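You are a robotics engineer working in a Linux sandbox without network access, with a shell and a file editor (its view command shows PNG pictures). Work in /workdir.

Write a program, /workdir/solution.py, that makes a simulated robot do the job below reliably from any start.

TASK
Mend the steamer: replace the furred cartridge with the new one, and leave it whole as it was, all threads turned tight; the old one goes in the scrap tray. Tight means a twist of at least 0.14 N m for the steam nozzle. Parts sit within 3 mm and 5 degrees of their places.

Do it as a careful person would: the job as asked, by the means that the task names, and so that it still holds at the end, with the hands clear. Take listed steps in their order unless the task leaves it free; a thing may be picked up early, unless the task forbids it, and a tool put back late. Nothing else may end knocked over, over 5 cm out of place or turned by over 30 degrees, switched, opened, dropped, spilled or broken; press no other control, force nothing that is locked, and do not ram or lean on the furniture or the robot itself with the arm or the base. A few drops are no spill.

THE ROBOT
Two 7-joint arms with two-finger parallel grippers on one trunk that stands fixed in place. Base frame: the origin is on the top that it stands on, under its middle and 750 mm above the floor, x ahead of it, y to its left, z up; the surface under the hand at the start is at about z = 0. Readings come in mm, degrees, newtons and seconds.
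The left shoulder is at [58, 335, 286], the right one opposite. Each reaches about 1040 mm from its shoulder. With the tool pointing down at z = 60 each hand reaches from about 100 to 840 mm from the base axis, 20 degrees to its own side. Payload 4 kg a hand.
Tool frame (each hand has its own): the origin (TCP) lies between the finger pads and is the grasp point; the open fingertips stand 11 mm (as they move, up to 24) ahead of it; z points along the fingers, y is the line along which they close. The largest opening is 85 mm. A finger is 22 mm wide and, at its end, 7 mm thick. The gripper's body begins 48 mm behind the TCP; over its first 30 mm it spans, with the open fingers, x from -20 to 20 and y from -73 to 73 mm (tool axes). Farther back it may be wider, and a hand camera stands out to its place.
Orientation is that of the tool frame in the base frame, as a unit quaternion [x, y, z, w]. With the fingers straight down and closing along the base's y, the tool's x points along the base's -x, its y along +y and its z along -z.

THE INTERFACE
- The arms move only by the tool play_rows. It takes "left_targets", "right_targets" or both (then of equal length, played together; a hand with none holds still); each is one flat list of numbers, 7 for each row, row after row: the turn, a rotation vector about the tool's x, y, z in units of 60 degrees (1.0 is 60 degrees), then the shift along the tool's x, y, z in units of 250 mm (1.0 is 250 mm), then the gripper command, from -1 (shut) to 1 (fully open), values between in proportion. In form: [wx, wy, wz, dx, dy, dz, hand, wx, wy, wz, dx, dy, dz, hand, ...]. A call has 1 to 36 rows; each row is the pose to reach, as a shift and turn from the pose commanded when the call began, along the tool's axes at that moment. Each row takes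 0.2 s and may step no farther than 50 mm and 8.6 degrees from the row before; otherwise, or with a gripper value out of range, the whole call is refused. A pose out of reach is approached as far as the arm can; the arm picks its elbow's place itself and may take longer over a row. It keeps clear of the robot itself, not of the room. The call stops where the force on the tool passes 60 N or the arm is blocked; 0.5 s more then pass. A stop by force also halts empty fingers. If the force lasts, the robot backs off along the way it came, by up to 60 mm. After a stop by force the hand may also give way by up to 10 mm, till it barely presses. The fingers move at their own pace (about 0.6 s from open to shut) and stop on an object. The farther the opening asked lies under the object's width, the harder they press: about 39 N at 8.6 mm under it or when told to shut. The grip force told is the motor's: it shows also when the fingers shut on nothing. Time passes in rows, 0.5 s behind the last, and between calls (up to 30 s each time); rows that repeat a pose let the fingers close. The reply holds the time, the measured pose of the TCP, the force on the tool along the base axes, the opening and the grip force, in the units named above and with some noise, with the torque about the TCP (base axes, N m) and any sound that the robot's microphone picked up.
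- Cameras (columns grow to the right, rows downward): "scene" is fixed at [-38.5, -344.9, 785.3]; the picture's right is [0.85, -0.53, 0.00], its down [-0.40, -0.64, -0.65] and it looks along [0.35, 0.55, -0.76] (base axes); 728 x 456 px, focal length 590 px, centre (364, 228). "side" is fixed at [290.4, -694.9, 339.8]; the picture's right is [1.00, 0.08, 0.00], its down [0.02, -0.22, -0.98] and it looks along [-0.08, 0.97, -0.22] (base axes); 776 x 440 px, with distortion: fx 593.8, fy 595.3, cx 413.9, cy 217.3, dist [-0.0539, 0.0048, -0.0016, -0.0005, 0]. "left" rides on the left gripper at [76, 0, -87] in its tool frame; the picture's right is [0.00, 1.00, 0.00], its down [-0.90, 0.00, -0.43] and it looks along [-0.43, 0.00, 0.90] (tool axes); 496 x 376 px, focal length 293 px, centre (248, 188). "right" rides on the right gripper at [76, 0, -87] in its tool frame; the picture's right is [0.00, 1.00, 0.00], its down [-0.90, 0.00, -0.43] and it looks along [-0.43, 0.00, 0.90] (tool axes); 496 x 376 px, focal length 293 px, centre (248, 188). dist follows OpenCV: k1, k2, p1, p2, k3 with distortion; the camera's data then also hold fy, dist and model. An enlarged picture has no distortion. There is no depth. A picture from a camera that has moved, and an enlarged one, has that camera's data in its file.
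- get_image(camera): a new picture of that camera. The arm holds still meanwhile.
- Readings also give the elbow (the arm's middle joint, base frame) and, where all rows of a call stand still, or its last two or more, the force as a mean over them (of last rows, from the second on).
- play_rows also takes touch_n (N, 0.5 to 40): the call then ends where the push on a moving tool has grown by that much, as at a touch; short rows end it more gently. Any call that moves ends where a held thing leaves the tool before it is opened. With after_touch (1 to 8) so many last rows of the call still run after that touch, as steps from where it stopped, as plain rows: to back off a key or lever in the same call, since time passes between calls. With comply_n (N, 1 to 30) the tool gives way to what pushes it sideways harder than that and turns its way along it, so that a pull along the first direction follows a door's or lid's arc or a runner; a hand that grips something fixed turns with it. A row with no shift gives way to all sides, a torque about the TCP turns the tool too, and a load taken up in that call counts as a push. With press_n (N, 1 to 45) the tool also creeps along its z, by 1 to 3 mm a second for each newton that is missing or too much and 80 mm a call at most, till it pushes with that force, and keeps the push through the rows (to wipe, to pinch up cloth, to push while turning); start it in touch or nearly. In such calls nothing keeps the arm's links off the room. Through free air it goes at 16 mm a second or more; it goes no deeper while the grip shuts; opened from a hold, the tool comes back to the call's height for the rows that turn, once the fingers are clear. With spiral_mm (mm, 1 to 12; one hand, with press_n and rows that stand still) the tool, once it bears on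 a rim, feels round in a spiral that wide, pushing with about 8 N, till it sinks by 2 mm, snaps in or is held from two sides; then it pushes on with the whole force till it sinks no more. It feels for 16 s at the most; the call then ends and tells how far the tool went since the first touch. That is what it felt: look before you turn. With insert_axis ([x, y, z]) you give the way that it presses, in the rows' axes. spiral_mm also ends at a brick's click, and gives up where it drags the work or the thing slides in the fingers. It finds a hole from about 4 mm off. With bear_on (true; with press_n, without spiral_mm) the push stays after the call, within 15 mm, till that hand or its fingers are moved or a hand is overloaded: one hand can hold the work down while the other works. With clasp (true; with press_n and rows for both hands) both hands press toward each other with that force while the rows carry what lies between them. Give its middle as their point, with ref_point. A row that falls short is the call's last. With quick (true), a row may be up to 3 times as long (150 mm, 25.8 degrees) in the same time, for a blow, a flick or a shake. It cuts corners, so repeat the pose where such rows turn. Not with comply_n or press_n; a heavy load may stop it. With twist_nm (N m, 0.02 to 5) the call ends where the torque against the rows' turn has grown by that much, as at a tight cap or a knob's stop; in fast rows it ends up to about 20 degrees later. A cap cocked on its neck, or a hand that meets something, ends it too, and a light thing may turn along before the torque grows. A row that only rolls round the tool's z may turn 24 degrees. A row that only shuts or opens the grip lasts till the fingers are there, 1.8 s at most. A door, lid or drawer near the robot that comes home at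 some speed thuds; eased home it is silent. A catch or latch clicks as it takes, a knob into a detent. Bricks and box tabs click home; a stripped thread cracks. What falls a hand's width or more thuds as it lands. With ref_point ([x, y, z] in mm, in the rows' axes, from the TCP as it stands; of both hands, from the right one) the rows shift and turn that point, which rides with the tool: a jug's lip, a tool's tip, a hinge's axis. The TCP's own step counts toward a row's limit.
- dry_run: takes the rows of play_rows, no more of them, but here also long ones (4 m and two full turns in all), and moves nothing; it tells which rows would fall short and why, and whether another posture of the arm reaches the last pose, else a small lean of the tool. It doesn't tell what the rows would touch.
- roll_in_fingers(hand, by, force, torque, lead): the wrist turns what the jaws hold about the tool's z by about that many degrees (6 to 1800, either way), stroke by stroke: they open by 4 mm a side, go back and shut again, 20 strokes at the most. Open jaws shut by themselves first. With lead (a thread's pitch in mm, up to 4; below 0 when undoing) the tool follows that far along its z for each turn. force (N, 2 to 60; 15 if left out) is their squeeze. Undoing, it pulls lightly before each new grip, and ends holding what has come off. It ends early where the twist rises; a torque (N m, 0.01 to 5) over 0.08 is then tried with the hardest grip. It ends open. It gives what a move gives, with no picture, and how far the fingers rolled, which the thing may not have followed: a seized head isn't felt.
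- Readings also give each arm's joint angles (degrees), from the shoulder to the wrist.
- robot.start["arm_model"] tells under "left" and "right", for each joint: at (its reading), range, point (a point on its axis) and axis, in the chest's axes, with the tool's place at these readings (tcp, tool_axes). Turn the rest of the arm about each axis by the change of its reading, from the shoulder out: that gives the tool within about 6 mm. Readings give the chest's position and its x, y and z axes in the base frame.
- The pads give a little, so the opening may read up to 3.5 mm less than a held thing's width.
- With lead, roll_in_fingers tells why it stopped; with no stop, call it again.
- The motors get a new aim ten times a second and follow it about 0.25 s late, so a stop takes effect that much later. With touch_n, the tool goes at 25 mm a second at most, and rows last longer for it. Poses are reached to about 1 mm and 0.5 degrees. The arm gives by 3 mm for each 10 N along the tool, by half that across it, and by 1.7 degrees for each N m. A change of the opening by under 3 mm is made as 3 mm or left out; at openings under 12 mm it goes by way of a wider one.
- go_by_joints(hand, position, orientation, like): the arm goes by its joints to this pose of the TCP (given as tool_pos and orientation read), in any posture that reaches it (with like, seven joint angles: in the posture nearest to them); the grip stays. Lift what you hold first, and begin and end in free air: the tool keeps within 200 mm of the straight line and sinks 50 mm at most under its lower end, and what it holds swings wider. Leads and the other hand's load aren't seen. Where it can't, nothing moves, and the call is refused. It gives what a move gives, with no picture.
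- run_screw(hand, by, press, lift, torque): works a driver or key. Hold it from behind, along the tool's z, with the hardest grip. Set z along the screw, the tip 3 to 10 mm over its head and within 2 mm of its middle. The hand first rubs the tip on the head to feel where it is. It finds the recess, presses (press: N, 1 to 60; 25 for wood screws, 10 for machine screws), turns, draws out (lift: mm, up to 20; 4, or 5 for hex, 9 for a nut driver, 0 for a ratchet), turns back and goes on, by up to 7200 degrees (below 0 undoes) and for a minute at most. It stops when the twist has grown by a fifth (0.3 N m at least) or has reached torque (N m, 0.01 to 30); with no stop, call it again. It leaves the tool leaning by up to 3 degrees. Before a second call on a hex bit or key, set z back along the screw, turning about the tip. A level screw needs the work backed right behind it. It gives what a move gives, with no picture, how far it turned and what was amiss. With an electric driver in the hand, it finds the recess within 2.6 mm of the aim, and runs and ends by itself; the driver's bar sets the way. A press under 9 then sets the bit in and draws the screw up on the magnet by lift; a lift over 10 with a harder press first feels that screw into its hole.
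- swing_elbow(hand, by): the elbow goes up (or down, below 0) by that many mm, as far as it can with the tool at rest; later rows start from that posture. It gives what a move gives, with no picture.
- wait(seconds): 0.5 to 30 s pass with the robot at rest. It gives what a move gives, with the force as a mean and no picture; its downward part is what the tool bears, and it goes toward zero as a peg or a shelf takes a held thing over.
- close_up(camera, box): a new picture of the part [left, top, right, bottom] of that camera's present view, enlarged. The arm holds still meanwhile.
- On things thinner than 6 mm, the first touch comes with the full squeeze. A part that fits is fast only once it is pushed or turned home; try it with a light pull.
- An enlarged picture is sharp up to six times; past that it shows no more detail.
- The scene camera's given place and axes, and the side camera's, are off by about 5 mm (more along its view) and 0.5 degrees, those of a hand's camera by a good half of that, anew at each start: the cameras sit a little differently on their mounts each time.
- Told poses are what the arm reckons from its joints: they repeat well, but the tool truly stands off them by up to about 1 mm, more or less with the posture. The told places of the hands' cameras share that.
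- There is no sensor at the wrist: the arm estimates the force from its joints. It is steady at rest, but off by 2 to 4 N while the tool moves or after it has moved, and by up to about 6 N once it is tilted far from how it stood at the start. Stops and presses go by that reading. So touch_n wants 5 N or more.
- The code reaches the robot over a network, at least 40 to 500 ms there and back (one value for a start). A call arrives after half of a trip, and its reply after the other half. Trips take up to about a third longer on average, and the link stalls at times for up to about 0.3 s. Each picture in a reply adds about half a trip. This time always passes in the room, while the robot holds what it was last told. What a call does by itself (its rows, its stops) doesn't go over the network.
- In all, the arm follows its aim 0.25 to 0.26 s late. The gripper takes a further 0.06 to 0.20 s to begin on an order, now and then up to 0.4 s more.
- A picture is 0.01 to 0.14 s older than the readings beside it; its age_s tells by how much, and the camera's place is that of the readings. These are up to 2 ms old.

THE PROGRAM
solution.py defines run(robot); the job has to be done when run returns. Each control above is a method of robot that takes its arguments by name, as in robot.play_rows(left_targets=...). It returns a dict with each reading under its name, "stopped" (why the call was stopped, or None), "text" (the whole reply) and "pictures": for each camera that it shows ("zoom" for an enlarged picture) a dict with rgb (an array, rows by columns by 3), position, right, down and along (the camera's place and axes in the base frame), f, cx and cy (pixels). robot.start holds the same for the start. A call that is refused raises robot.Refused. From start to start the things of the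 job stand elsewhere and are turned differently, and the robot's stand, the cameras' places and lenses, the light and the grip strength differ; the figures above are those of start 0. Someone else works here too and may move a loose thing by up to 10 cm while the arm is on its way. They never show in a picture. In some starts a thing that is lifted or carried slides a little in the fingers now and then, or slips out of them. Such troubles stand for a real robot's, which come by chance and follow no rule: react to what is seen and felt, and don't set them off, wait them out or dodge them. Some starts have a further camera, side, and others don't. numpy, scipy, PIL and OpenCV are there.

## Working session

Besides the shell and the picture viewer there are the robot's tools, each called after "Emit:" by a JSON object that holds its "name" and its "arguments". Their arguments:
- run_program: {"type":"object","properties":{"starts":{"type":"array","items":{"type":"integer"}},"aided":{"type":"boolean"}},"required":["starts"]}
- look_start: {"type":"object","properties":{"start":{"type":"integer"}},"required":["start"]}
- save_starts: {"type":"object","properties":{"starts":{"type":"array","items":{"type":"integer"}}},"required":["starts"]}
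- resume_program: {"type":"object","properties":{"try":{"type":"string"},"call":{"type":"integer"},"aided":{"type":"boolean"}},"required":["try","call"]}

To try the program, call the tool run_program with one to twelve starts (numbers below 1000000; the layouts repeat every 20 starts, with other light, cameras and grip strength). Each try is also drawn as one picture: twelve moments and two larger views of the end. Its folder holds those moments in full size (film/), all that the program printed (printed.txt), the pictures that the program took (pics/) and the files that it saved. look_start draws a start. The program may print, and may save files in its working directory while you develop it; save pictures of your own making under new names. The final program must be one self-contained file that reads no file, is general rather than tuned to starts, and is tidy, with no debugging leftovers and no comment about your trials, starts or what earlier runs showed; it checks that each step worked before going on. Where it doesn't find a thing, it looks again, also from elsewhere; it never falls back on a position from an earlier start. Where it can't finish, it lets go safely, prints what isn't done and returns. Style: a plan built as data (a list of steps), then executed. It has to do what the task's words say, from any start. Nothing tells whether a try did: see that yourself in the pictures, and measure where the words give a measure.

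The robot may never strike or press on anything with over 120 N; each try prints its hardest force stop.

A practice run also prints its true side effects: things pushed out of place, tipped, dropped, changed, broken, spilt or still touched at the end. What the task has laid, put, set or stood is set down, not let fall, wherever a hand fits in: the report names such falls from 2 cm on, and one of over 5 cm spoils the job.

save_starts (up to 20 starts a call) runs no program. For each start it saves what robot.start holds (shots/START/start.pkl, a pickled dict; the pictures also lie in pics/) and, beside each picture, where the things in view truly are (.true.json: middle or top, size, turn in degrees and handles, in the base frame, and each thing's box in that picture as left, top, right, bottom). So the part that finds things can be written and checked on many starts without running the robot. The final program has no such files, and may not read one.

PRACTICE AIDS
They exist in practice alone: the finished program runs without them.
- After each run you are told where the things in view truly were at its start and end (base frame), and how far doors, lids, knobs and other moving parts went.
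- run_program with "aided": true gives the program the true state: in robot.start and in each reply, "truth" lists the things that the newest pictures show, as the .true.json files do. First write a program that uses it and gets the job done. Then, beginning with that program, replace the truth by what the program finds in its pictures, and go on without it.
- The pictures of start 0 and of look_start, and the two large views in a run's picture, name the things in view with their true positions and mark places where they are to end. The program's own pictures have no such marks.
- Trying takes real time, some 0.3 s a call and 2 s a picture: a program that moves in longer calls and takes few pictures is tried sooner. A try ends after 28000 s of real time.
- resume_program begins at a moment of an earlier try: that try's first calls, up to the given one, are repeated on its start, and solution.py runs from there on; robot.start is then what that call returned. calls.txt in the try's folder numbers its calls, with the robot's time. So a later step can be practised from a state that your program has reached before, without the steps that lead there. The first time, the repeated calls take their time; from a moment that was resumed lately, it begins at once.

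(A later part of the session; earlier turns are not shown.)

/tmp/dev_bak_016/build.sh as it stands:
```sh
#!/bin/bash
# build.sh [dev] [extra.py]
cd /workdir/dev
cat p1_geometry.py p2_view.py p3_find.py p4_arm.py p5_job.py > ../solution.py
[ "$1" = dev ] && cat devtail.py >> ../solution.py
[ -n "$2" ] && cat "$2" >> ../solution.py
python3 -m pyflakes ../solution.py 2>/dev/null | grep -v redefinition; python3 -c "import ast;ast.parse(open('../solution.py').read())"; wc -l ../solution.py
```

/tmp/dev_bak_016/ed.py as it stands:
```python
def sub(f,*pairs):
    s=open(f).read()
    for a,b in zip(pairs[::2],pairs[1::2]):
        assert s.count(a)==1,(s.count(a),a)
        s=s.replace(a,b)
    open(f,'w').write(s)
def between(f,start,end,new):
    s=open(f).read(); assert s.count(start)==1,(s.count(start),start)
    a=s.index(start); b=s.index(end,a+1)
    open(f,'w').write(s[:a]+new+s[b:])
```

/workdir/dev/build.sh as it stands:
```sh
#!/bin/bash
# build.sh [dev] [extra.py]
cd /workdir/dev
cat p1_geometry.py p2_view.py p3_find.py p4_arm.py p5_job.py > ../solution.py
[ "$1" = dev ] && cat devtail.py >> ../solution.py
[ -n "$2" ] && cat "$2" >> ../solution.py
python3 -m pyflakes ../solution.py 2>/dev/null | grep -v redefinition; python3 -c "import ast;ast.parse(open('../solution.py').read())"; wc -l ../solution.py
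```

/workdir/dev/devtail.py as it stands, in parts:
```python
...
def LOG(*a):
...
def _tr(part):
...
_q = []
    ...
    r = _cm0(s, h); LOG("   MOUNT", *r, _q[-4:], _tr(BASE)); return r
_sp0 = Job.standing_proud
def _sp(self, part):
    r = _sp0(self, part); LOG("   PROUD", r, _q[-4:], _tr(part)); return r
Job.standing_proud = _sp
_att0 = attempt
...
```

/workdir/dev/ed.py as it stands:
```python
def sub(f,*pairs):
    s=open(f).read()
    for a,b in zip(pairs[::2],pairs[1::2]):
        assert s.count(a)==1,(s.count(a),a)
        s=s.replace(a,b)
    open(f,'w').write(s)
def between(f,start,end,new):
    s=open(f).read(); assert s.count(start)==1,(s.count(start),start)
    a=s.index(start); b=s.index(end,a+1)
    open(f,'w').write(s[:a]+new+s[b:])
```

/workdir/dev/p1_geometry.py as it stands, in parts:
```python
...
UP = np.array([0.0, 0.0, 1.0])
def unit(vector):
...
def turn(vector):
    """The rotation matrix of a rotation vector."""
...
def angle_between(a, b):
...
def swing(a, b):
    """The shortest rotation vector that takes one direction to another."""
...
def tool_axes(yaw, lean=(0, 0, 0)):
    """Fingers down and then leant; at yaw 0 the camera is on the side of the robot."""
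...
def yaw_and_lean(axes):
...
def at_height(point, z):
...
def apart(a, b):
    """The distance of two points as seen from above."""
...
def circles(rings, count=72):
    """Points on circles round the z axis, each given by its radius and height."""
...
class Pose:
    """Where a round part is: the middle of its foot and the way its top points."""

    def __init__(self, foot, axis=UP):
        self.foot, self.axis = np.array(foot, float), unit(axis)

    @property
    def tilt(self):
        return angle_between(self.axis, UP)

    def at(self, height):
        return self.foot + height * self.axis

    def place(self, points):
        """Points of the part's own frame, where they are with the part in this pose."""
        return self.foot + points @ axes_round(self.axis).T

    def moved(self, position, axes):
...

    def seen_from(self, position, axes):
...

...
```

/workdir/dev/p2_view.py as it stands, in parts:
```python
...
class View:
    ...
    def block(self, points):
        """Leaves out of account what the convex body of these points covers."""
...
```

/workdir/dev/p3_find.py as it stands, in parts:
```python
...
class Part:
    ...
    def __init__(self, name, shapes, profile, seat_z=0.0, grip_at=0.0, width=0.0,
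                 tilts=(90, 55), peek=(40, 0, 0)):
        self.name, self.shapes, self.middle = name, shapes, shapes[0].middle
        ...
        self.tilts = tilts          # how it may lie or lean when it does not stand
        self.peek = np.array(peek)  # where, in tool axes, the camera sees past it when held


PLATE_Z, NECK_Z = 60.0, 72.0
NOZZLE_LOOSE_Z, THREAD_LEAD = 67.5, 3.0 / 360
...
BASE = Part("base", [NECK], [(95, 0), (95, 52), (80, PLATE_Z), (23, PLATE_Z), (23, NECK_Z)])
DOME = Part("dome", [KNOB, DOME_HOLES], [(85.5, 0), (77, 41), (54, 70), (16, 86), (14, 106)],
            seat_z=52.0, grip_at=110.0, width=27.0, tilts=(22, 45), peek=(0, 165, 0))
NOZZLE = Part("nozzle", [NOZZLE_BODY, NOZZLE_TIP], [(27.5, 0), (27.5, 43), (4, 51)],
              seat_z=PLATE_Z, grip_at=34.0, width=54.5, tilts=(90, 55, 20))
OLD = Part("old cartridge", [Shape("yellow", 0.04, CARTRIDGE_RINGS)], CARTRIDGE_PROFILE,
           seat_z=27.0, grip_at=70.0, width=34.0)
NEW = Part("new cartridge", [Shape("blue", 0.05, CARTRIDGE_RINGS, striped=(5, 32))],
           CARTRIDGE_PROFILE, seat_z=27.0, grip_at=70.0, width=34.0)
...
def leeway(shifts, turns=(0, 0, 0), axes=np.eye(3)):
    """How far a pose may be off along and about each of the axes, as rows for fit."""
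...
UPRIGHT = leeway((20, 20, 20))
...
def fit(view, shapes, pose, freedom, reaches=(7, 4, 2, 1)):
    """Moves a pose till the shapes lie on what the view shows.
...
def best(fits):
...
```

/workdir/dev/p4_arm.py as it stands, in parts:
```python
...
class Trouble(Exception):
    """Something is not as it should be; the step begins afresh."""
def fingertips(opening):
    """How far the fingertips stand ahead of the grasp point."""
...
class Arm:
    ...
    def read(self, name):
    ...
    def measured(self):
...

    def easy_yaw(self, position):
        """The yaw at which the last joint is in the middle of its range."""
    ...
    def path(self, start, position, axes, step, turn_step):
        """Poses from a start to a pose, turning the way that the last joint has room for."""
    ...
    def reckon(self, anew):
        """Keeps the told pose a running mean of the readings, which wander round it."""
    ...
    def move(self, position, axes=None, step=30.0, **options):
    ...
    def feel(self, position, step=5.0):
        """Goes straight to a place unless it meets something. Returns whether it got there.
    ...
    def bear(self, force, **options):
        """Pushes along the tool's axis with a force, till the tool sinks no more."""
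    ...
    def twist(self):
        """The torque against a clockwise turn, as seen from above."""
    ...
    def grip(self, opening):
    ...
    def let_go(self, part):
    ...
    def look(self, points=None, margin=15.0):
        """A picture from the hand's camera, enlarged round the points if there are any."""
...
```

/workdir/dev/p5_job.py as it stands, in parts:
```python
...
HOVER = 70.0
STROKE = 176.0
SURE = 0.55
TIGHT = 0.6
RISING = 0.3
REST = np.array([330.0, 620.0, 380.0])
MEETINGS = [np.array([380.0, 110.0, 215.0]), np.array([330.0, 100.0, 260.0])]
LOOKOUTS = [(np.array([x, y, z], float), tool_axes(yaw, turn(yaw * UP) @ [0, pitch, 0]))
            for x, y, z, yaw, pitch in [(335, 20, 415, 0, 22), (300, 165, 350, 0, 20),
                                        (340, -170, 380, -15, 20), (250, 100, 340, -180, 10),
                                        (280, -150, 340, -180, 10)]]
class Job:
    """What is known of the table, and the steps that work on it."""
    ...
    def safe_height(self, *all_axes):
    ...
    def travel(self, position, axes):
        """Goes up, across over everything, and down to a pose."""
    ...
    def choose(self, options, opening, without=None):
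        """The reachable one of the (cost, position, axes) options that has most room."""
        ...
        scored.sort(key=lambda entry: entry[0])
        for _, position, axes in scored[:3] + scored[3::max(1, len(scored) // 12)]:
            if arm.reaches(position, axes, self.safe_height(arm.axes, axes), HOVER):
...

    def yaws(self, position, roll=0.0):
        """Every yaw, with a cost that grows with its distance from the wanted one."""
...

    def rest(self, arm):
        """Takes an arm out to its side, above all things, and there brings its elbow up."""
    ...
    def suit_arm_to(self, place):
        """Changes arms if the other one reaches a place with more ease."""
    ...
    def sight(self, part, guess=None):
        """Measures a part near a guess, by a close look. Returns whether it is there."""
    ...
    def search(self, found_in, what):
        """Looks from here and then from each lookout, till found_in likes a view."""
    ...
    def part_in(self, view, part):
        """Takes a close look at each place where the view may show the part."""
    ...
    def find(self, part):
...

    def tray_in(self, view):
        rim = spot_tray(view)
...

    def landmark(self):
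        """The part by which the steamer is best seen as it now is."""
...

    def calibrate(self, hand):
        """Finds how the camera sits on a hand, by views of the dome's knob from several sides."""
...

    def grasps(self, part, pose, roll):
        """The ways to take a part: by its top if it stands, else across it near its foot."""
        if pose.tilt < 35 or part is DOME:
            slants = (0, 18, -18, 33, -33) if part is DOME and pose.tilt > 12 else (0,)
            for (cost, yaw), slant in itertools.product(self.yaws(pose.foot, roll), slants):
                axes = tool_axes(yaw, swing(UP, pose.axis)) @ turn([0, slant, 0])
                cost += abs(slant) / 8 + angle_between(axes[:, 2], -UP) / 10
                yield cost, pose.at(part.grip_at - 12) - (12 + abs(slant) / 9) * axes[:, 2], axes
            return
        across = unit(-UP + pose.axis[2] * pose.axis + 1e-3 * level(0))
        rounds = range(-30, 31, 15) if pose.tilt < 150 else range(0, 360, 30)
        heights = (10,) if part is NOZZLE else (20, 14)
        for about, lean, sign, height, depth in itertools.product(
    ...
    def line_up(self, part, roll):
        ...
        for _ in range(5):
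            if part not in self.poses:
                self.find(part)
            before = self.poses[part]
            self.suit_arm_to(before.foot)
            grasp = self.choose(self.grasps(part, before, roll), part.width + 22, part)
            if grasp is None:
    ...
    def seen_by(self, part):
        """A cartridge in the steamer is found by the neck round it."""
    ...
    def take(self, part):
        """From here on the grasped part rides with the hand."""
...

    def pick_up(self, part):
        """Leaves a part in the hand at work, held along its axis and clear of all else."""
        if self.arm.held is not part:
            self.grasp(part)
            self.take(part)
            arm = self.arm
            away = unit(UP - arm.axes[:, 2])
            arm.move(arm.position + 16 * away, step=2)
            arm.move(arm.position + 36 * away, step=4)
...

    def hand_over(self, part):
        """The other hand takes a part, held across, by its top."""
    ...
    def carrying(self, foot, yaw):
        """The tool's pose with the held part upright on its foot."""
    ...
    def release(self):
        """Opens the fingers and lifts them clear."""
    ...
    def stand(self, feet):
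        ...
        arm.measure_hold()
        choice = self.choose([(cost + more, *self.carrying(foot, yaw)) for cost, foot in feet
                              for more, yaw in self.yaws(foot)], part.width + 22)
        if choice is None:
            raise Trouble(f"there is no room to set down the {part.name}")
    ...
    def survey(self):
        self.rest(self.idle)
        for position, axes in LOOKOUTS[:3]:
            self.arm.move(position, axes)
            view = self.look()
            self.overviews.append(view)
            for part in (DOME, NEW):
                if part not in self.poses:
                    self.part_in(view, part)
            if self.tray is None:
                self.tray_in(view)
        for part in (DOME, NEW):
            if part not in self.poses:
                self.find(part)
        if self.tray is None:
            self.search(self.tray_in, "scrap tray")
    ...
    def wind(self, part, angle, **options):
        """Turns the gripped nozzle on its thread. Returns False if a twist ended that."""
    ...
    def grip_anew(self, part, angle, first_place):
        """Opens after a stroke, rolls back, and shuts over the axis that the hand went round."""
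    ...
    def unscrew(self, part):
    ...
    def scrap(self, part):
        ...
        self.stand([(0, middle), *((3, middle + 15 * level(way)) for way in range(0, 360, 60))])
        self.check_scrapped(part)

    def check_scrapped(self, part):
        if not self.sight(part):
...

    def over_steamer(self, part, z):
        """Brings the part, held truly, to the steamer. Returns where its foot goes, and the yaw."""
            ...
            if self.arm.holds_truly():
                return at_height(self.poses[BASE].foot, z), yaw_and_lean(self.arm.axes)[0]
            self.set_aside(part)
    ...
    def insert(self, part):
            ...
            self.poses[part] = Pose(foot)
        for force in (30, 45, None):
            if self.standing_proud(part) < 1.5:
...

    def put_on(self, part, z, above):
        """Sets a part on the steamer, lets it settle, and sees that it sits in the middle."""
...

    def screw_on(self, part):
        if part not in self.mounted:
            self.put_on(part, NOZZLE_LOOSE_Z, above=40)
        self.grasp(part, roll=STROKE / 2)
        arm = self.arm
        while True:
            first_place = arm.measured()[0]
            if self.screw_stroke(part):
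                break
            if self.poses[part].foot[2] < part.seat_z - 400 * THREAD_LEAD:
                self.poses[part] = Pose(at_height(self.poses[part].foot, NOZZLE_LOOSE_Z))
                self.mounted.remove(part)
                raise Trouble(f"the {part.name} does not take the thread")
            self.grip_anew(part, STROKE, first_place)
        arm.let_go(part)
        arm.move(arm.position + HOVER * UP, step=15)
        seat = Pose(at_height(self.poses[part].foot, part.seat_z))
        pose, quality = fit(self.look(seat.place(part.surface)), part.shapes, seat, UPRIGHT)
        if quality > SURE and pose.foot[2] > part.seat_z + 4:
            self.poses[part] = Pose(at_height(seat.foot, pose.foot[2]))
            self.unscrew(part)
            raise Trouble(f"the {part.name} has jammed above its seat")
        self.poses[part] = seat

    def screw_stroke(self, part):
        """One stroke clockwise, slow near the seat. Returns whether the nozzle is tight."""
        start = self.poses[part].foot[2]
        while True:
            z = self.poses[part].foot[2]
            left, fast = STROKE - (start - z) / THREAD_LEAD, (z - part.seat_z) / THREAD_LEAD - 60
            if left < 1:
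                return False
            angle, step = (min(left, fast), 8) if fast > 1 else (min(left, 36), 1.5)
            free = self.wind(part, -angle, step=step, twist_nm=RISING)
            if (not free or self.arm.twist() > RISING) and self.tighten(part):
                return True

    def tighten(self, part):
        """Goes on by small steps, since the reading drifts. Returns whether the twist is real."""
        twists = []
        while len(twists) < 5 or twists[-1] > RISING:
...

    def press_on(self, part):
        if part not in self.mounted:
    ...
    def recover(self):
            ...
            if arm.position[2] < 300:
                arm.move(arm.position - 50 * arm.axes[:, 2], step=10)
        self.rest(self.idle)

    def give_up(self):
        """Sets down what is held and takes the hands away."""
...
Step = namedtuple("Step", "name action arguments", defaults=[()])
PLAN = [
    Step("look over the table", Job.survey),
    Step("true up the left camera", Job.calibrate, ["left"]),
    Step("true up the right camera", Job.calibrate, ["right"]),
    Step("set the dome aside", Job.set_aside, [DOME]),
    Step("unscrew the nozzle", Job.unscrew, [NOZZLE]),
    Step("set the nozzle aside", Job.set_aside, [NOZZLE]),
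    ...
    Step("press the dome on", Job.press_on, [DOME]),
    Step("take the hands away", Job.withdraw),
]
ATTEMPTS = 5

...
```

Emit:
{"name": "run_program", "arguments": {"starts": [9], "aided": true}}

```text
start 9: the program ran to its end; ended at 54 s after 247 calls; force stops 0; side effects: none; picture: runs/018_start9/film.png
truly, at the start (base frame, mm): cap steamer middle [230.0, 21.0, 36.0], turned -131.0 degrees; new cartridge middle [184.0, 339.0, 43.0], turned 114.0 degrees; steam dome middle [230.0, 21.0, 105.0], turned -131.0 degrees; scrap tray top [356.0, 359.0, 4.0], turned -84.0 degrees; cap steamer leaflet middle [571.0, 150.0, 133.0], turned -86.0 degrees; scrap tray middle [356.0, 359.0, 15.0], turned -84.0 degrees; box lid middle [263.0, 608.0, 100.0], turned -88.0 degrees; cartridge board middle [225.0, 320.0, 12.0], turned -76.0 degrees; baseball cap middle [294.0, 605.0, 74.0], its own corners [[165.0, 684.0, 38.0], [165.0, 541.0, 27.0], [373.0, 530.0, 60.0], [370.0, 666.0, 82.0]], 71% lying open; storage box middle [263.0, 608.0, 50.0], turned -88.0 degrees; baseball cap middle [272.0, 614.0, 49.0], its own corners [[123.0, 680.0, 15.0], [133.0, 530.0, 13.0], [343.0, 538.0, 15.0], [400.0, 707.0, 62.0]], 68% lying open; baseball cap middle [269.0, 614.0, 46.0], its own corners [[133.0, 686.0, 6.0], [139.0, 532.0, 6.0], [347.0, 553.0, 14.0], [348.0, 689.0, 16.0]], 70% lying open
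truly, at the end (base frame, mm): cap steamer middle [230.0, 21.0, 36.0], turned -131.0 degrees; new cartridge middle [184.0, 339.0, 43.0], turned 114.0 degrees; steam dome middle [230.0, 21.0, 105.0], turned -131.0 degrees; scrap tray top [356.0, 359.0, 4.0], turned -84.0 degrees; cap steamer leaflet middle [571.0, 150.0, 133.0], turned -86.0 degrees; cartridge board middle [225.0, 320.0, 12.0], turned -76.0 degrees; scrap tray middle [356.0, 359.0, 15.0], turned -84.0 degrees; box lid middle [263.0, 608.0, 100.0], turned -88.0 degrees; baseball cap middle [294.0, 605.0, 74.0], its own corners [[165.0, 684.0, 38.0], [165.0, 541.0, 27.0], [373.0, 530.0, 60.0], [370.0, 666.0, 82.0]], 71% lying open; baseball cap middle [272.0, 614.0, 49.0], its own corners [[123.0, 680.0, 15.0], [133.0, 530.0, 13.0], [343.0, 538.0, 15.0], [400.0, 707.0, 62.0]], 68% lying open; baseball cap middle [269.0, 614.0, 46.0], its own corners [[133.0, 686.0, 6.0], [139.0, 532.0, 6.0], [347.0, 553.0, 14.0], [348.0, 689.0, 16.0]], 70% lying open; storage box middle [263.0, 608.0, 50.0], turned -88.0 degrees; cap brush middle [209.0, -328.0, 16.0], turned -62.0 degrees
up [-44.2, 11.1, 3.8, 80.5, -0.7, 88.3, 0.0] [115.3, 390.9, 698.9]
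250 ..... ++... +++.+ +++++
290 ..... ..... +++.. +++++
330 ..... ..... ++... ++++.
370 ..... ..... ..... ++++.
out [-95.8, 33.7, -88.8, 78.9, 34.1, 98.5, -34.6] [24.9, 556.1, 639.0]
250 ..... ++..+ +++.+ +++++
290 ..... ..... ++... +++++
330 ..... ..... ++... ++++.
370 ..... ..... +++.. ++++.
far [-72.7, 25.1, 2.0, 57.2, -1.1, 97.6, 0.4] [108.0, 502.1, 667.2]
250 ..... +...+ +++.+ +++++
290 ..... ..... ++... +++++
330 ..... ..... ++... ++++.
370 ..... ..... +++.. ++++.
```

```bash
cd /workdir; awk '/push the new/{c++} c==1' runs/017_start9/log.txt | grep -v "^left_\|^right_\|^chest" | sed 's/  */ /g; s/insert>over_steamer>pick_up>grasp>//' | cut -c1-250 | head -48
```

```text
===== push the new cartridge home
#138 line_up>suit_arm_to>change_arms>rest l t=260.8 p=[361.6 358.9 330.6] e=[-0.77 -0.11 0.6 ] y=-174 l=[-0.09 1.72] F=[-2.6 0.9 -1.1] Tz=-0.01 w=56.1 q7=0 
#139 line_up>suit_arm_to>change_arms>rest l t=263.9 p=[331.1 620.4 378.9] e=[ 1.1 0.4 -1.1] y=-132 l=[-0.2 0.16] F=[-1.6 0. -0.2] Tz=-0.08 w=56.1 q7=6 
 dry line_up>choose>reaches right hand would fall short: row 21, 22, 23 (row 21: the arm would meet the other arm; short by 47.0 mm and 5.0 degrees; another posture of the arm re
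 dry line_up>choose>reaches right hand would fall short: row 21, 22, 23 (row 21: the arm would meet the other arm; short by 48.0 mm and 4.0 degrees; another posture of the arm re
 dry line_up>choose>reaches right hand would fall short: row 21, 22, 23 (row 21: the arm would meet the other arm; short by 48.0 mm and 2.0 degrees; another posture of the arm re
 dry line_up>choose>reaches right hand would fall short: row 21, 22, 23 (row 21: the arm would meet the other arm; short by 48.0 mm and 4.0 degrees; another posture of the arm re
 dry line_up>choose>reaches right hand would fall short: row 21, 22, 23 (row 21: the arm would meet the other arm; short by 48.0 mm and 4.0 degrees; another posture of the arm re
 dry line_up>choose>reaches right hand would fall short: row 20, 21, 22, 23 (row 20: the arm would meet the other arm; short by 32.0 mm and 6.0 degrees; no clear posture reaches 
 dry line_up>choose>reaches right hand would fall short: row 21, 22, 23 (row 21: the arm would meet the other arm; short by 48.0 mm and 2.0 degrees; another posture of the arm re
 dry line_up>choose>reaches right hand would fall short: row 21, 22, 23 (row 21: the arm would meet the other arm; short by 48.0 mm and 2.0 degrees; another posture of the arm re
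 dry line_up>choose>reaches right hand would fall short: row 21, 22, 23 (row 21: the arm would meet the other arm; short by 48.0 mm and 0.0 degrees; another posture of the arm re
#149 line_up>change_arms>rest r t=265.8 p=[ 329.8 -619.9 379.5] e=[-0.2 0.1 -0.5] y=133 l=[ 0.01 -0.26] F=[-1.5 0.4 -0.8] Tz=-0.14 w=76.3 q7=1 
 dry line_up>choose>reaches left hand would fall short: row 6, 7, 8 (row 6: joint 4 at its end (1 is at the shoulder); short by 37.0 mm and 6.0 degrees; no clear posture reaches 
 dry line_up>choose>reaches left hand would fall short: row 6, 7, 8 (row 6: joint 4 at its end (1 is at the shoulder); short by 37.0 mm and 3.0 degrees; no clear posture reaches 
 dry line_up>choose>reaches left hand would fall short: row 6, 7, 8 (row 6: joint 4 at its end (1 is at the shoulder); short by 37.0 mm and 0.0 degrees; no clear posture reaches 
 dry line_up>choose>reaches left hand would fall short: row 6, 7, 8 (row 6: joint 4 at its end (1 is at the shoulder); short by 37.0 mm and 2.0 degrees; no clear posture reaches 
 dry line_up>choose>reaches left hand would fall short: row 6, 7, 8 (row 6: joint 4 at its end (1 is at the shoulder); short by 37.0 mm and 5.0 degrees; no clear posture reaches 
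 dry line_up>choose>reaches left hand would fall short: row 6, 7, 8 (row 6: joint 4 at its end (1 is at the shoulder); short by 37.0 mm and 8.0 degrees; no clear posture reaches 
 dry line_up>choose>reaches left hand would fall short: row 6, 7, 8 (row 6: joint 4 at its end (1 is at the shoulder); short by 37.0 mm and 1.0 degrees; no clear posture reaches 
 dry line_up>choose>reaches left hand would fall short: row 6, 7, 8 (row 6: joint 4 at its end (1 is at the shoulder); short by 37.0 mm and 2.0 degrees; no clear posture reaches 
 dry line_up>choose>reaches left hand would fall short: row 6, 7, 8 (row 6: joint 4 at its end (1 is at the shoulder); short by 27.0 mm and 6.0 degrees; no clear posture reaches 
 dry line_up>choose>reaches left hand would fall short: row 7, 8, 9 (row 7: joint 4 at its end (1 is at the shoulder); short by 38.0 mm and 17.0 degrees; no clear posture reaches
 dry line_up>choose>reaches left hand would fall short: row 6, 7, 8 (row 6: joint 4 at its end (1 is at the shoulder); short by 33.0 mm and 9.0 degrees; no clear posture reaches 
 dry line_up>choose>reaches left hand would fall short: row 7, 8, 9 (row 7: joint 4 at its end (1 is at the shoulder); short by 38.0 mm and 15.0 degrees; no clear posture reaches
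 dry line_up>choose>reaches left hand would fall short: row 6, 7, 8 (row 6: joint 4 at its end (1 is at the shoulder); short by 32.0 mm and 7.0 degrees; no clear posture reaches 
!!!!! TROUBLE no hand can get at the new cartridge
===== draw back
#163 recover>rest r t=268.1 p=[ 329.8 -619.8 379.5] e=[-0.2 0.2 -0.5] y=133 l=[ 0.01 -0.26] F=[-1.5 0.5 -0.8] Tz=-0.13 w=76.3 q7=1 
```

```bash
cd /workdir; grep -h "SIGHT new" runs/017_start9/log.txt | head -4 | cut -c1-170; for s in 1 2 3 4 5 6 7 8 10 11 12; do grep -h -m1 "SIGHT new cartridge True" runs/017_start$s/log.txt | sed 's/  */ /g' | cut -c20-170; done; awk '/push the new/{c++} c==2' runs/017_start9/log.txt | grep -v "^left_\|^right_\|^chest" | sed 's/  */ /g; s/insert>over_steamer>pick_up>grasp>//' | cut -c1-220 | head -14
```

```text
   SIGHT new cartridge True 2 0.9 0.9 [181.79 354.98  19.84] tilt=0.0 TRUE c=[184.0, 339.0, 43.0] tilt=0 yaw=114.0
   SIGHT new cartridge True 5 0.6 0.94 [182.1  334.73  41.48] tilt=0.0 TRUE c=[184.0, 339.0, 43.0] tilt=0 yaw=114.0
   SIGHT new cartridge True 5 0.61 0.96 [181.91 335.02  41.47] tilt=0.0 TRUE c=[184.0, 339.0, 43.0] tilt=0 yaw=114.0
   SIGHT new cartridge True 4 0.59 0.96 [181.86 334.94  41.37] tilt=0.0 TRUE c=[184.0, 339.0, 43.0] tilt=0 yaw=114.0
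e True 1 0.87 0.87 [112.24 239.49 18.52] tilt=90.3 TRUE c=[116.0, 237.0, 17.0] tilt=90 yaw=-85.0
e True 2 0.97 0.97 [238.59 231.17 32.46] tilt=0.0 TRUE c=[243.0, 222.0, 43.0] tilt=0 yaw=-104.0
e True 1 1.0 1.0 [294.15 150.45 24.12] tilt=88.0 TRUE c=[294.0, 150.0, 17.0] tilt=90 yaw=85.0
e True 2 0.94 0.94 [249.98 256.66 24.01] tilt=0.0 TRUE c=[256.0, 244.0, 43.0] tilt=0 yaw=20.0
e True 2 0.96 0.96 [228.13 275.9 21.85] tilt=0.0 TRUE c=[226.0, 261.0, 43.0] tilt=0 yaw=-95.0
e True 1 1.0 1.0 [252.7 162.21 14.33] tilt=87.6 TRUE c=[252.0, 169.0, 17.0] tilt=90 yaw=-124.0
e True 2 0.88 0.88 [184.25 252.91 24.05] tilt=0.0 TRUE c=[192.0, 238.0, 43.0] tilt=0 yaw=153.0
e True 8 0.52 0.9 [297.85 209.96 31.22] tilt=50.9 TRUE c=[299.0, 211.0, 33.0] tilt=54 yaw=-58.0
e True 1 1.0 1.0 [123.23 246.5 14.12] tilt=94.1 TRUE c=[121.0, 244.0, 17.0] tilt=90 yaw=82.0
e True 2 0.94 0.94 [241.58 259.95 20.19] tilt=0.0 TRUE c=[247.0, 246.0, 43.0] tilt=0 yaw=-82.0
e True 1 1.0 1.0 [188.99 113.75 24.58] tilt=88.0 TRUE c=[188.0, 111.0, 17.0] tilt=90 yaw=29.0
===== push the new cartridge home
#164 pic line_up>find>search
#165 pic line_up>find>search>part_in>sight
 SIGHT new cartridge True 5 0.6 0.94 [182.1 334.73 41.48] tilt=0.0 TRUE c=[184.0, 339.0, 43.0] tilt=0 yaw=114.0
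#166 line_up>suit_arm_to>change_arms>rest l t=270.2 p=[330.7 620.4 378.8] e=[ 0.7 0.4 -1.2] y=-132 l=[-0.2 0.16] F=[-0.3 0. 0.1] Tz=-0.01 w=56.1 q7=6 
 dry line_up>choose>reaches right hand would fall short: row 20, 21 (row 20: the arm would meet the other arm; short by 29.0 mm and 2.0 degrees; another posture of the arm reache
 dry line_up>choose>reaches right hand would fall short: row 20, 21 (row 20: the arm would meet the other arm; short by 29.0 mm and 1.0 degrees; another posture of the arm reache
 dry line_up>choose>reaches right hand would fall short: row 20, 21 (row 20: the arm would meet the other arm; short by 31.0 mm and 1.0 degrees; another posture of the arm reache
 dry line_up>choose>reaches right hand would fall short: row 20, 21 (row 20: the arm would meet the other arm; short by 29.0 mm and 2.0 degrees; another posture of the arm reache
 dry line_up>choose>reaches right hand would fall short: row 20, 21, 22 (row 20: the arm would meet the other arm; short by 29.0 mm and 3.0 degrees; another posture of the arm re
 dry line_up>choose>reaches right hand would fall short: row 20, 21 (row 20: the arm would meet the other arm; short by 29.0 mm and 1.0 degrees; another posture of the arm reache
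 dry line_up>choose>reaches right hand would fall short: row 19, 20, 21, 22 (row 19: the arm would meet the other arm; short by 19.0 mm and 3.0 degrees; no clear posture reaches 
 dry line_up>choose>reaches right hand would fall short: row 20, 21, 22 (row 20: the arm would meet the other arm; short by 47.0 mm and 9.0 degrees; another posture of the arm re
 dry line_up>choose>reaches right hand would fall short: row 20, 21 (row 20: the arm would meet the other arm; short by 31.0 mm and 0.0 degrees; another posture of the arm reache
```

```bash
cd /workdir/dev; cat > /tmp/e5.py <<'E'
import sys; sys.path.insert(0,'/workdir/dev')
from ed import *
F='p5_job.py'
sub('p3_find.py','''                 tilts=(90, 55), peek=(40, 0, 0)):''','''                 tilts=(90, 55)):''',
'''        self.peek = np.array(peek)  # where, in tool axes, the camera sees past it when held
''','',
'''tilts=(22, 45), peek=(0, 165, 0))''','''tilts=(22, 45))''')
sub(F,'''TIGHT = 0.6
RISING = 0.3
''','''NEAR_SEAT = 20.0    # of the nozzle's turn; from here on it is felt home
HARD_STOP = 0.6     # torque over that of free turning: met once
STEADY_STOP = 0.2   # or kept up over many degrees
''',
'''scored[:3] + scored[3::max(1, len(scored) // 12)]:''','''scored[:4] + scored[4::max(1, len(scored) // 24)]:''')
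between(F,'    def yaws(self','    def rest(self','')
between(F,'    def landmark(self','    def calibrate(self','''    def visit(self, part):
        """Measures a part from close by, looking past what the hand holds."""
        arm = self.arm
        for _ in range(3):
            before = self.known(part).at(part.middle)
            axes = tool_axes(arm.easy_yaw(before))
            peek = 45 * axes[:, 0]
            if arm.held is DOME:
                axes = tool_axes(arm.yaw)
                peek = np.copysign(165, axes[:, 1] @ (before - arm.position)) * axes[:, 1]
            self.travel(at_height(before - peek, max(self.safe_height(axes), 165)), axes)
            if not self.sight(part):
                self.find(part)
            elif apart(before, self.poses[part].at(part.middle)) < 15:
                return
        raise Trouble(f"the {part.name} does not stay where it was seen")

    def measure_steamer(self):
        """Visits the part by which the steamer is best seen as it now is."""
        self.visit(next((part for part in (DOME, NOZZLE) if part in self.mounted), BASE))

''')
sub(F,'''    def tray_in(self, view):''','''    def known(self, part):
        """The pose of a part, which is searched for if there is none."""
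        if part not in self.poses:
            self.find(part)
        return self.poses[part]

    def tray_in(self, view):''')
between(F,'    def grasps(self','        across = unit(-UP','''    def grasps(self, part, pose, roll):
        """The ways to take a part: by its top if it stands, else across it near its foot."""
        if pose.tilt < 35 or part is DOME:
            slants = (0,) if part in self.mounted else (0, 18, -18, 33, -33)
            wanted = self.arm.easy_yaw(pose.foot) + roll
            for off, slant in itertools.product(YAWS, slants):
                axes = tool_axes(wanted + off, swing(UP, pose.axis)) @ turn([0, slant, 0])
                cost = (abs(off) / 60 + abs(slant) / (8 if pose.tilt > 12 else 2)
                        + angle_between(axes[:, 2], -UP) / 10)
                yield cost, pose.at(part.grip_at - 12) - (12 + abs(slant) / 9) * axes[:, 2], axes
            return
''')
sub(F,'''SURE = 0.55
''','''YAWS = range(-165, 181, 15)
SURE = 0.55
''',
'''            if part not in self.poses:
                self.find(part)
            before = self.poses[part]
            self.suit_arm_to(before.foot)
            grasp = self.choose(''','''            self.suit_arm_to(self.known(part).foot)
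            if apart(self.arm.position, self.poses[part].foot) > 120:
                self.visit(self.seen_by(part))
            before = self.poses[part]
            grasp = self.choose(''',
'''            self.grasp(part)
            self.take(part)
            arm = self.arm
            away = unit(UP - arm.axes[:, 2])
''','''            self.grasp(part)
            arm, pose = self.arm, self.poses[part]
            away = unit(UP + pose.axis) if pose.tilt < 45 else UP
            self.take(part)
''',
'''        choice = self.choose([(cost + more, *self.carrying(foot, yaw)) for cost, foot in feet
                              for more, yaw in self.yaws(foot)], part.width + 22)
''','''        choice = self.choose([(cost + abs(off) / 15, *self.carrying(foot, arm.yaw + off))
                              for cost, foot in feet for off in YAWS], part.width + 22)
''',
'''        self.rest(self.idle)
        for position, axes in LOOKOUTS[:3]:
            self.arm.move(position, axes)
            view = self.look()
            self.overviews.append(view)
            for part in (DOME, NEW):
                if part not in self.poses:
                    self.part_in(view, part)
            if self.tray is None:
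                self.tray_in(view)
        for part in (DOME, NEW):
            if part not in self.poses:
                self.find(part)
''','''        for position, axes in LOOKOUTS[:3]:
            self.arm.move(position, axes)
            view = self.look()
            self.overviews.append(view)
            if NEW not in self.poses:
                self.part_in(view, NEW)
            if self.tray is None:
                self.tray_in(view)
        self.known(NEW)
''',
'''    Step("look over the table", Job.survey),
    Step("true up the left camera", Job.calibrate, ["left"]),
    Step("true up the right camera", Job.calibrate, ["right"]),
''','''    Step("true up the left camera", Job.calibrate, ["left"]),
    Step("true up the right camera", Job.calibrate, ["right"]),
    Step("look over the table", Job.survey),
''',
'''    Step("take the hands away", Job.withdraw),
''','''    Step("see that the old cartridge is still in the tray", Job.inspect_tray, [OLD]),
    Step("take the hands away", Job.withdraw),
''',
'ATTEMPTS = 5','ATTEMPTS = 8',
'''at_height(self.poses[BASE].foot, z), yaw_and_lean(self.arm.axes)[0]''','''at_height(self.poses[BASE].foot, z), self.arm.yaw''',
'''        self.check_scrapped(part)

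''','''        if not self.lies_in_tray(part):
            raise Trouble(f"the {part.name} is not in the tray")

''')
between(F,'    def check_scrapped(self','    def over_steamer(self','''    def lies_in_tray(self, part):
        self.visit(part)
        self.search(self.tray_in, "scrap tray")
        middle = self.poses[part].at(part.middle)
        rim = self.tray[:, :2].astype(np.float32)
        return cv2.pointPolygonTest(rim, middle[:2].tolist(), True) > 10 and middle[2] < 55

    def inspect_tray(self, part):
        self.suit_arm_to(self.tray.mean(0))
        if self.arm.held or not self.lies_in_tray(part):
            self.scrap(part)

''')
between(F,'''        for force in (30, 45, None):''','    def put_on(self','''        for force in (35, 45):
            self.measure_height(part)
            if self.press(part, force) < 2:
                return
        raise Trouble(f"the {part.name} does not go home")

    def measure_height(self, part):
        """Sees how high the cartridge stands in the neck."""
        self.measure_steamer()
        seat = Pose(at_height(self.poses[BASE].foot, part.seat_z))
        view = self.look(seat.place(part.surface + 20 * UP))
        view.block(seat.place(circles([(part.radius + 2, -3), (24, NECK_Z - part.seat_z)])))
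        pose, quality = best(fit(view, part.shapes, Pose(seat.at(up)), leeway((0.2, 0.2, 10)))
                             for up in (0, 10, 20, 30))
        if quality < 0.35:
            self.mounted.remove(part)
            del self.poses[part]
            raise Trouble(f"the {part.name} is not in the neck")
        self.poses[part] = Pose(seat.at(max(0, pose.foot[2] - part.seat_z)))

    def press(self, part, force):
        """Pushes on a part with the shut fingers. Returns how far over its seat it then is."""
        arm, reach = self.arm, part.length + fingertips(0)
        top = self.poses[part].at(reach)
        self.travel(top + 30 * UP, tool_axes(arm.yaw))
        arm.grip(0.0)
        arm.feel(top - 3 * UP, step=2)
        arm.bear(force)
        proud = arm.position[2] - reach - part.seat_z
        arm.move(top + 40 * UP, step=10)
        arm.grip(part.width + 22)
        return proud

''')
between(F,'    def screw_on(self','    def press_on(self','''    def screw_on(self, part):
        if part not in self.mounted:
            self.put_on(part, NOZZLE_LOOSE_Z, above=40)
        self.grasp(part, roll=STROKE / 2)
        arm, tight = self.arm, self.run_down(part)
        arm.let_go(part)
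        arm.move(arm.position + HOVER * UP, step=15)
        seat = Pose(at_height(self.poses[part].foot, part.seat_z))
        view = self.look(seat.place(part.surface))
        pose, quality = best(fit(view, part.shapes, Pose(seat.at(up)), UPRIGHT) for up in (0, 6))
        proud = pose.foot[2] - part.seat_z if quality > SURE else 0
        self.poses[part] = Pose(seat.at(proud if proud > 4 else 0))
        if proud > 4:
            self.unscrew(part)
            raise Trouble(f"the {part.name} has not gone down its thread")
        if not tight:
            raise Trouble(f"the {part.name} is not tight")

    def turn_left(self, part):
        """The angle that the nozzle has yet to turn to its seat, by count."""
        return (self.poses[part].foot[2] - part.seat_z) / THREAD_LEAD

    def run_down(self, part):
        """Screws the gripped nozzle down, stroke by stroke. Returns whether it got tight."""
        while self.turn_left(part) > -150:
            first_place, before = self.arm.measured()[0], self.turn_left(part)
            angle = min(STROKE, before - NEAR_SEAT)
            if angle > 5 and not self.wind(part, -angle, step=8, twist_nm=0.5):
                self.wind(part, NEAR_SEAT, step=4)
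                angle = 0
            if angle <= 5 and self.tighten(part):
                return True
            self.grip_anew(part, before - self.turn_left(part), first_place)
        return False

    def tighten(self, part):
        """Turns on degree by degree. Returns whether the torque rose over that of free turning."""
        twists = []
        while len(twists) < 3 * NEAR_SEAT:
            self.wind(part, -1.0, step=0.5)
            twists.append(self.arm.twist())
            rise = np.array(twists[6:]) - np.median(twists[:6])
            if (rise > HARD_STOP).any() or (len(rise) >= 20 and
                                            np.percentile(rise[-20:], 25) > STEADY_STOP):
                return True
        return False

''')
sub('p4_arm.py','''    def easy_yaw(self, position):''','''    @property
    def yaw(self):
        return yaw_and_lean(self.axes)[0]

    def easy_yaw(self, position):''')
sub('devtail.py','''_sp0 = Job.standing_proud
def _sp(self, part):
    r = _sp0(self, part); LOG("   PROUD", r, _q[-4:], _tr(part)); return r
Job.standing_proud = _sp''','''_sp0 = Job.press
def _sp(self, part, force):
    r = _sp0(self, part, force); LOG("   PROUD", r, _tr(part)); return r
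Job.press = _sp''')
E
python /tmp/e5.py; ./build.sh dev; grep -n "yaws\|peek\|landmark\|standing_proud\|RISING\|TIGHT" p*.py | grep -v p2_vision
```

```text
1516 ../solution.py
p5_job.py:201:            peek = 45 * axes[:, 0]
p5_job.py:204:                peek = np.copysign(165, axes[:, 1] @ (before - arm.position)) * axes[:, 1]
p5_job.py:205:            self.travel(at_height(before - peek, max(self.safe_height(axes), 165)), axes)
```

```bash
cd /workdir/dev; cat > /tmp/e6.py <<'E'
import sys; sys.path.insert(0,'/workdir/dev')
from ed import *
F='p5_job.py'
sub(F,'''            if angle > 5 and not self.wind(part, -angle, step=8, twist_nm=0.5):
                self.wind(part, NEAR_SEAT, step=4)
                angle = 0
            if angle <= 5 and self.tighten(part):
                return True
''','''            if angle < 5 or not self.wind(part, -angle, step=8, twist_nm=0.5):
                if abs(angle) > 5:      # the count is out, and the nozzle may bear on its seat
                    self.wind(part, NEAR_SEAT, step=4)
                if self.tighten(part):
                    return True
''',
'''            if (rise > HARD_STOP).any() or (len(rise) >= 20 and
                                            np.percentile(rise[-20:], 25) > STEADY_STOP):
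                return True
''','''            steady = len(rise) >= 20 and np.percentile(rise[-20:], 25) > STEADY_STOP
            if (rise > HARD_STOP).any() or (steady and self.turn_left(part) < 0):
                return True
''',
'''        arm.grip(part.width + 22)
        return proud
''','''        arm.grip(part.width + 22)
        arm.reckon(anew=True)
        return proud
''')
between(F,'    def pick_up(self','    def hand_over(self','''    def lift(self, part):
        """Draws a grasped part out of its place, and puts it back if more comes along."""
        arm, pose, mounted = self.arm, self.poses[part], list(self.mounted)
        start, away = arm.position, unit(UP + pose.axis) if pose.tilt < 45 else UP
        self.take(part)
        arm.move(start + 16 * away, step=2)
        arm.move(start + 60 * away, step=4)
        if arm.read("contact_force")[2] < -15:
            arm.feel(start, step=2)
            self.release()
            self.mounted, self.poses[part] = mounted, pose
            raise Trouble(f"the {part.name} is stuck")
        self.rise()

    def pick_up(self, part):
        """Leaves a part in the hand at work, held by its top and clear of all else."""
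        if self.arm.held is not part:
            self.grasp(part)
            self.lift(part)
        if angle_between(self.arm.hold.axis, -UP) > 45:
            self.hand_over(part)

''')
sub(F,'''                arm.move(arm.position - 50 * arm.axes[:, 2], step=10)
        self.rest(self.idle)
''','''                arm.move(arm.position - 50 * arm.axes[:, 2], step=10)
            if arm is self.idle:
                self.rest(arm)
''')
E
python /tmp/e6.py; ./build.sh dev
```

```text
1524 ../solution.py
```

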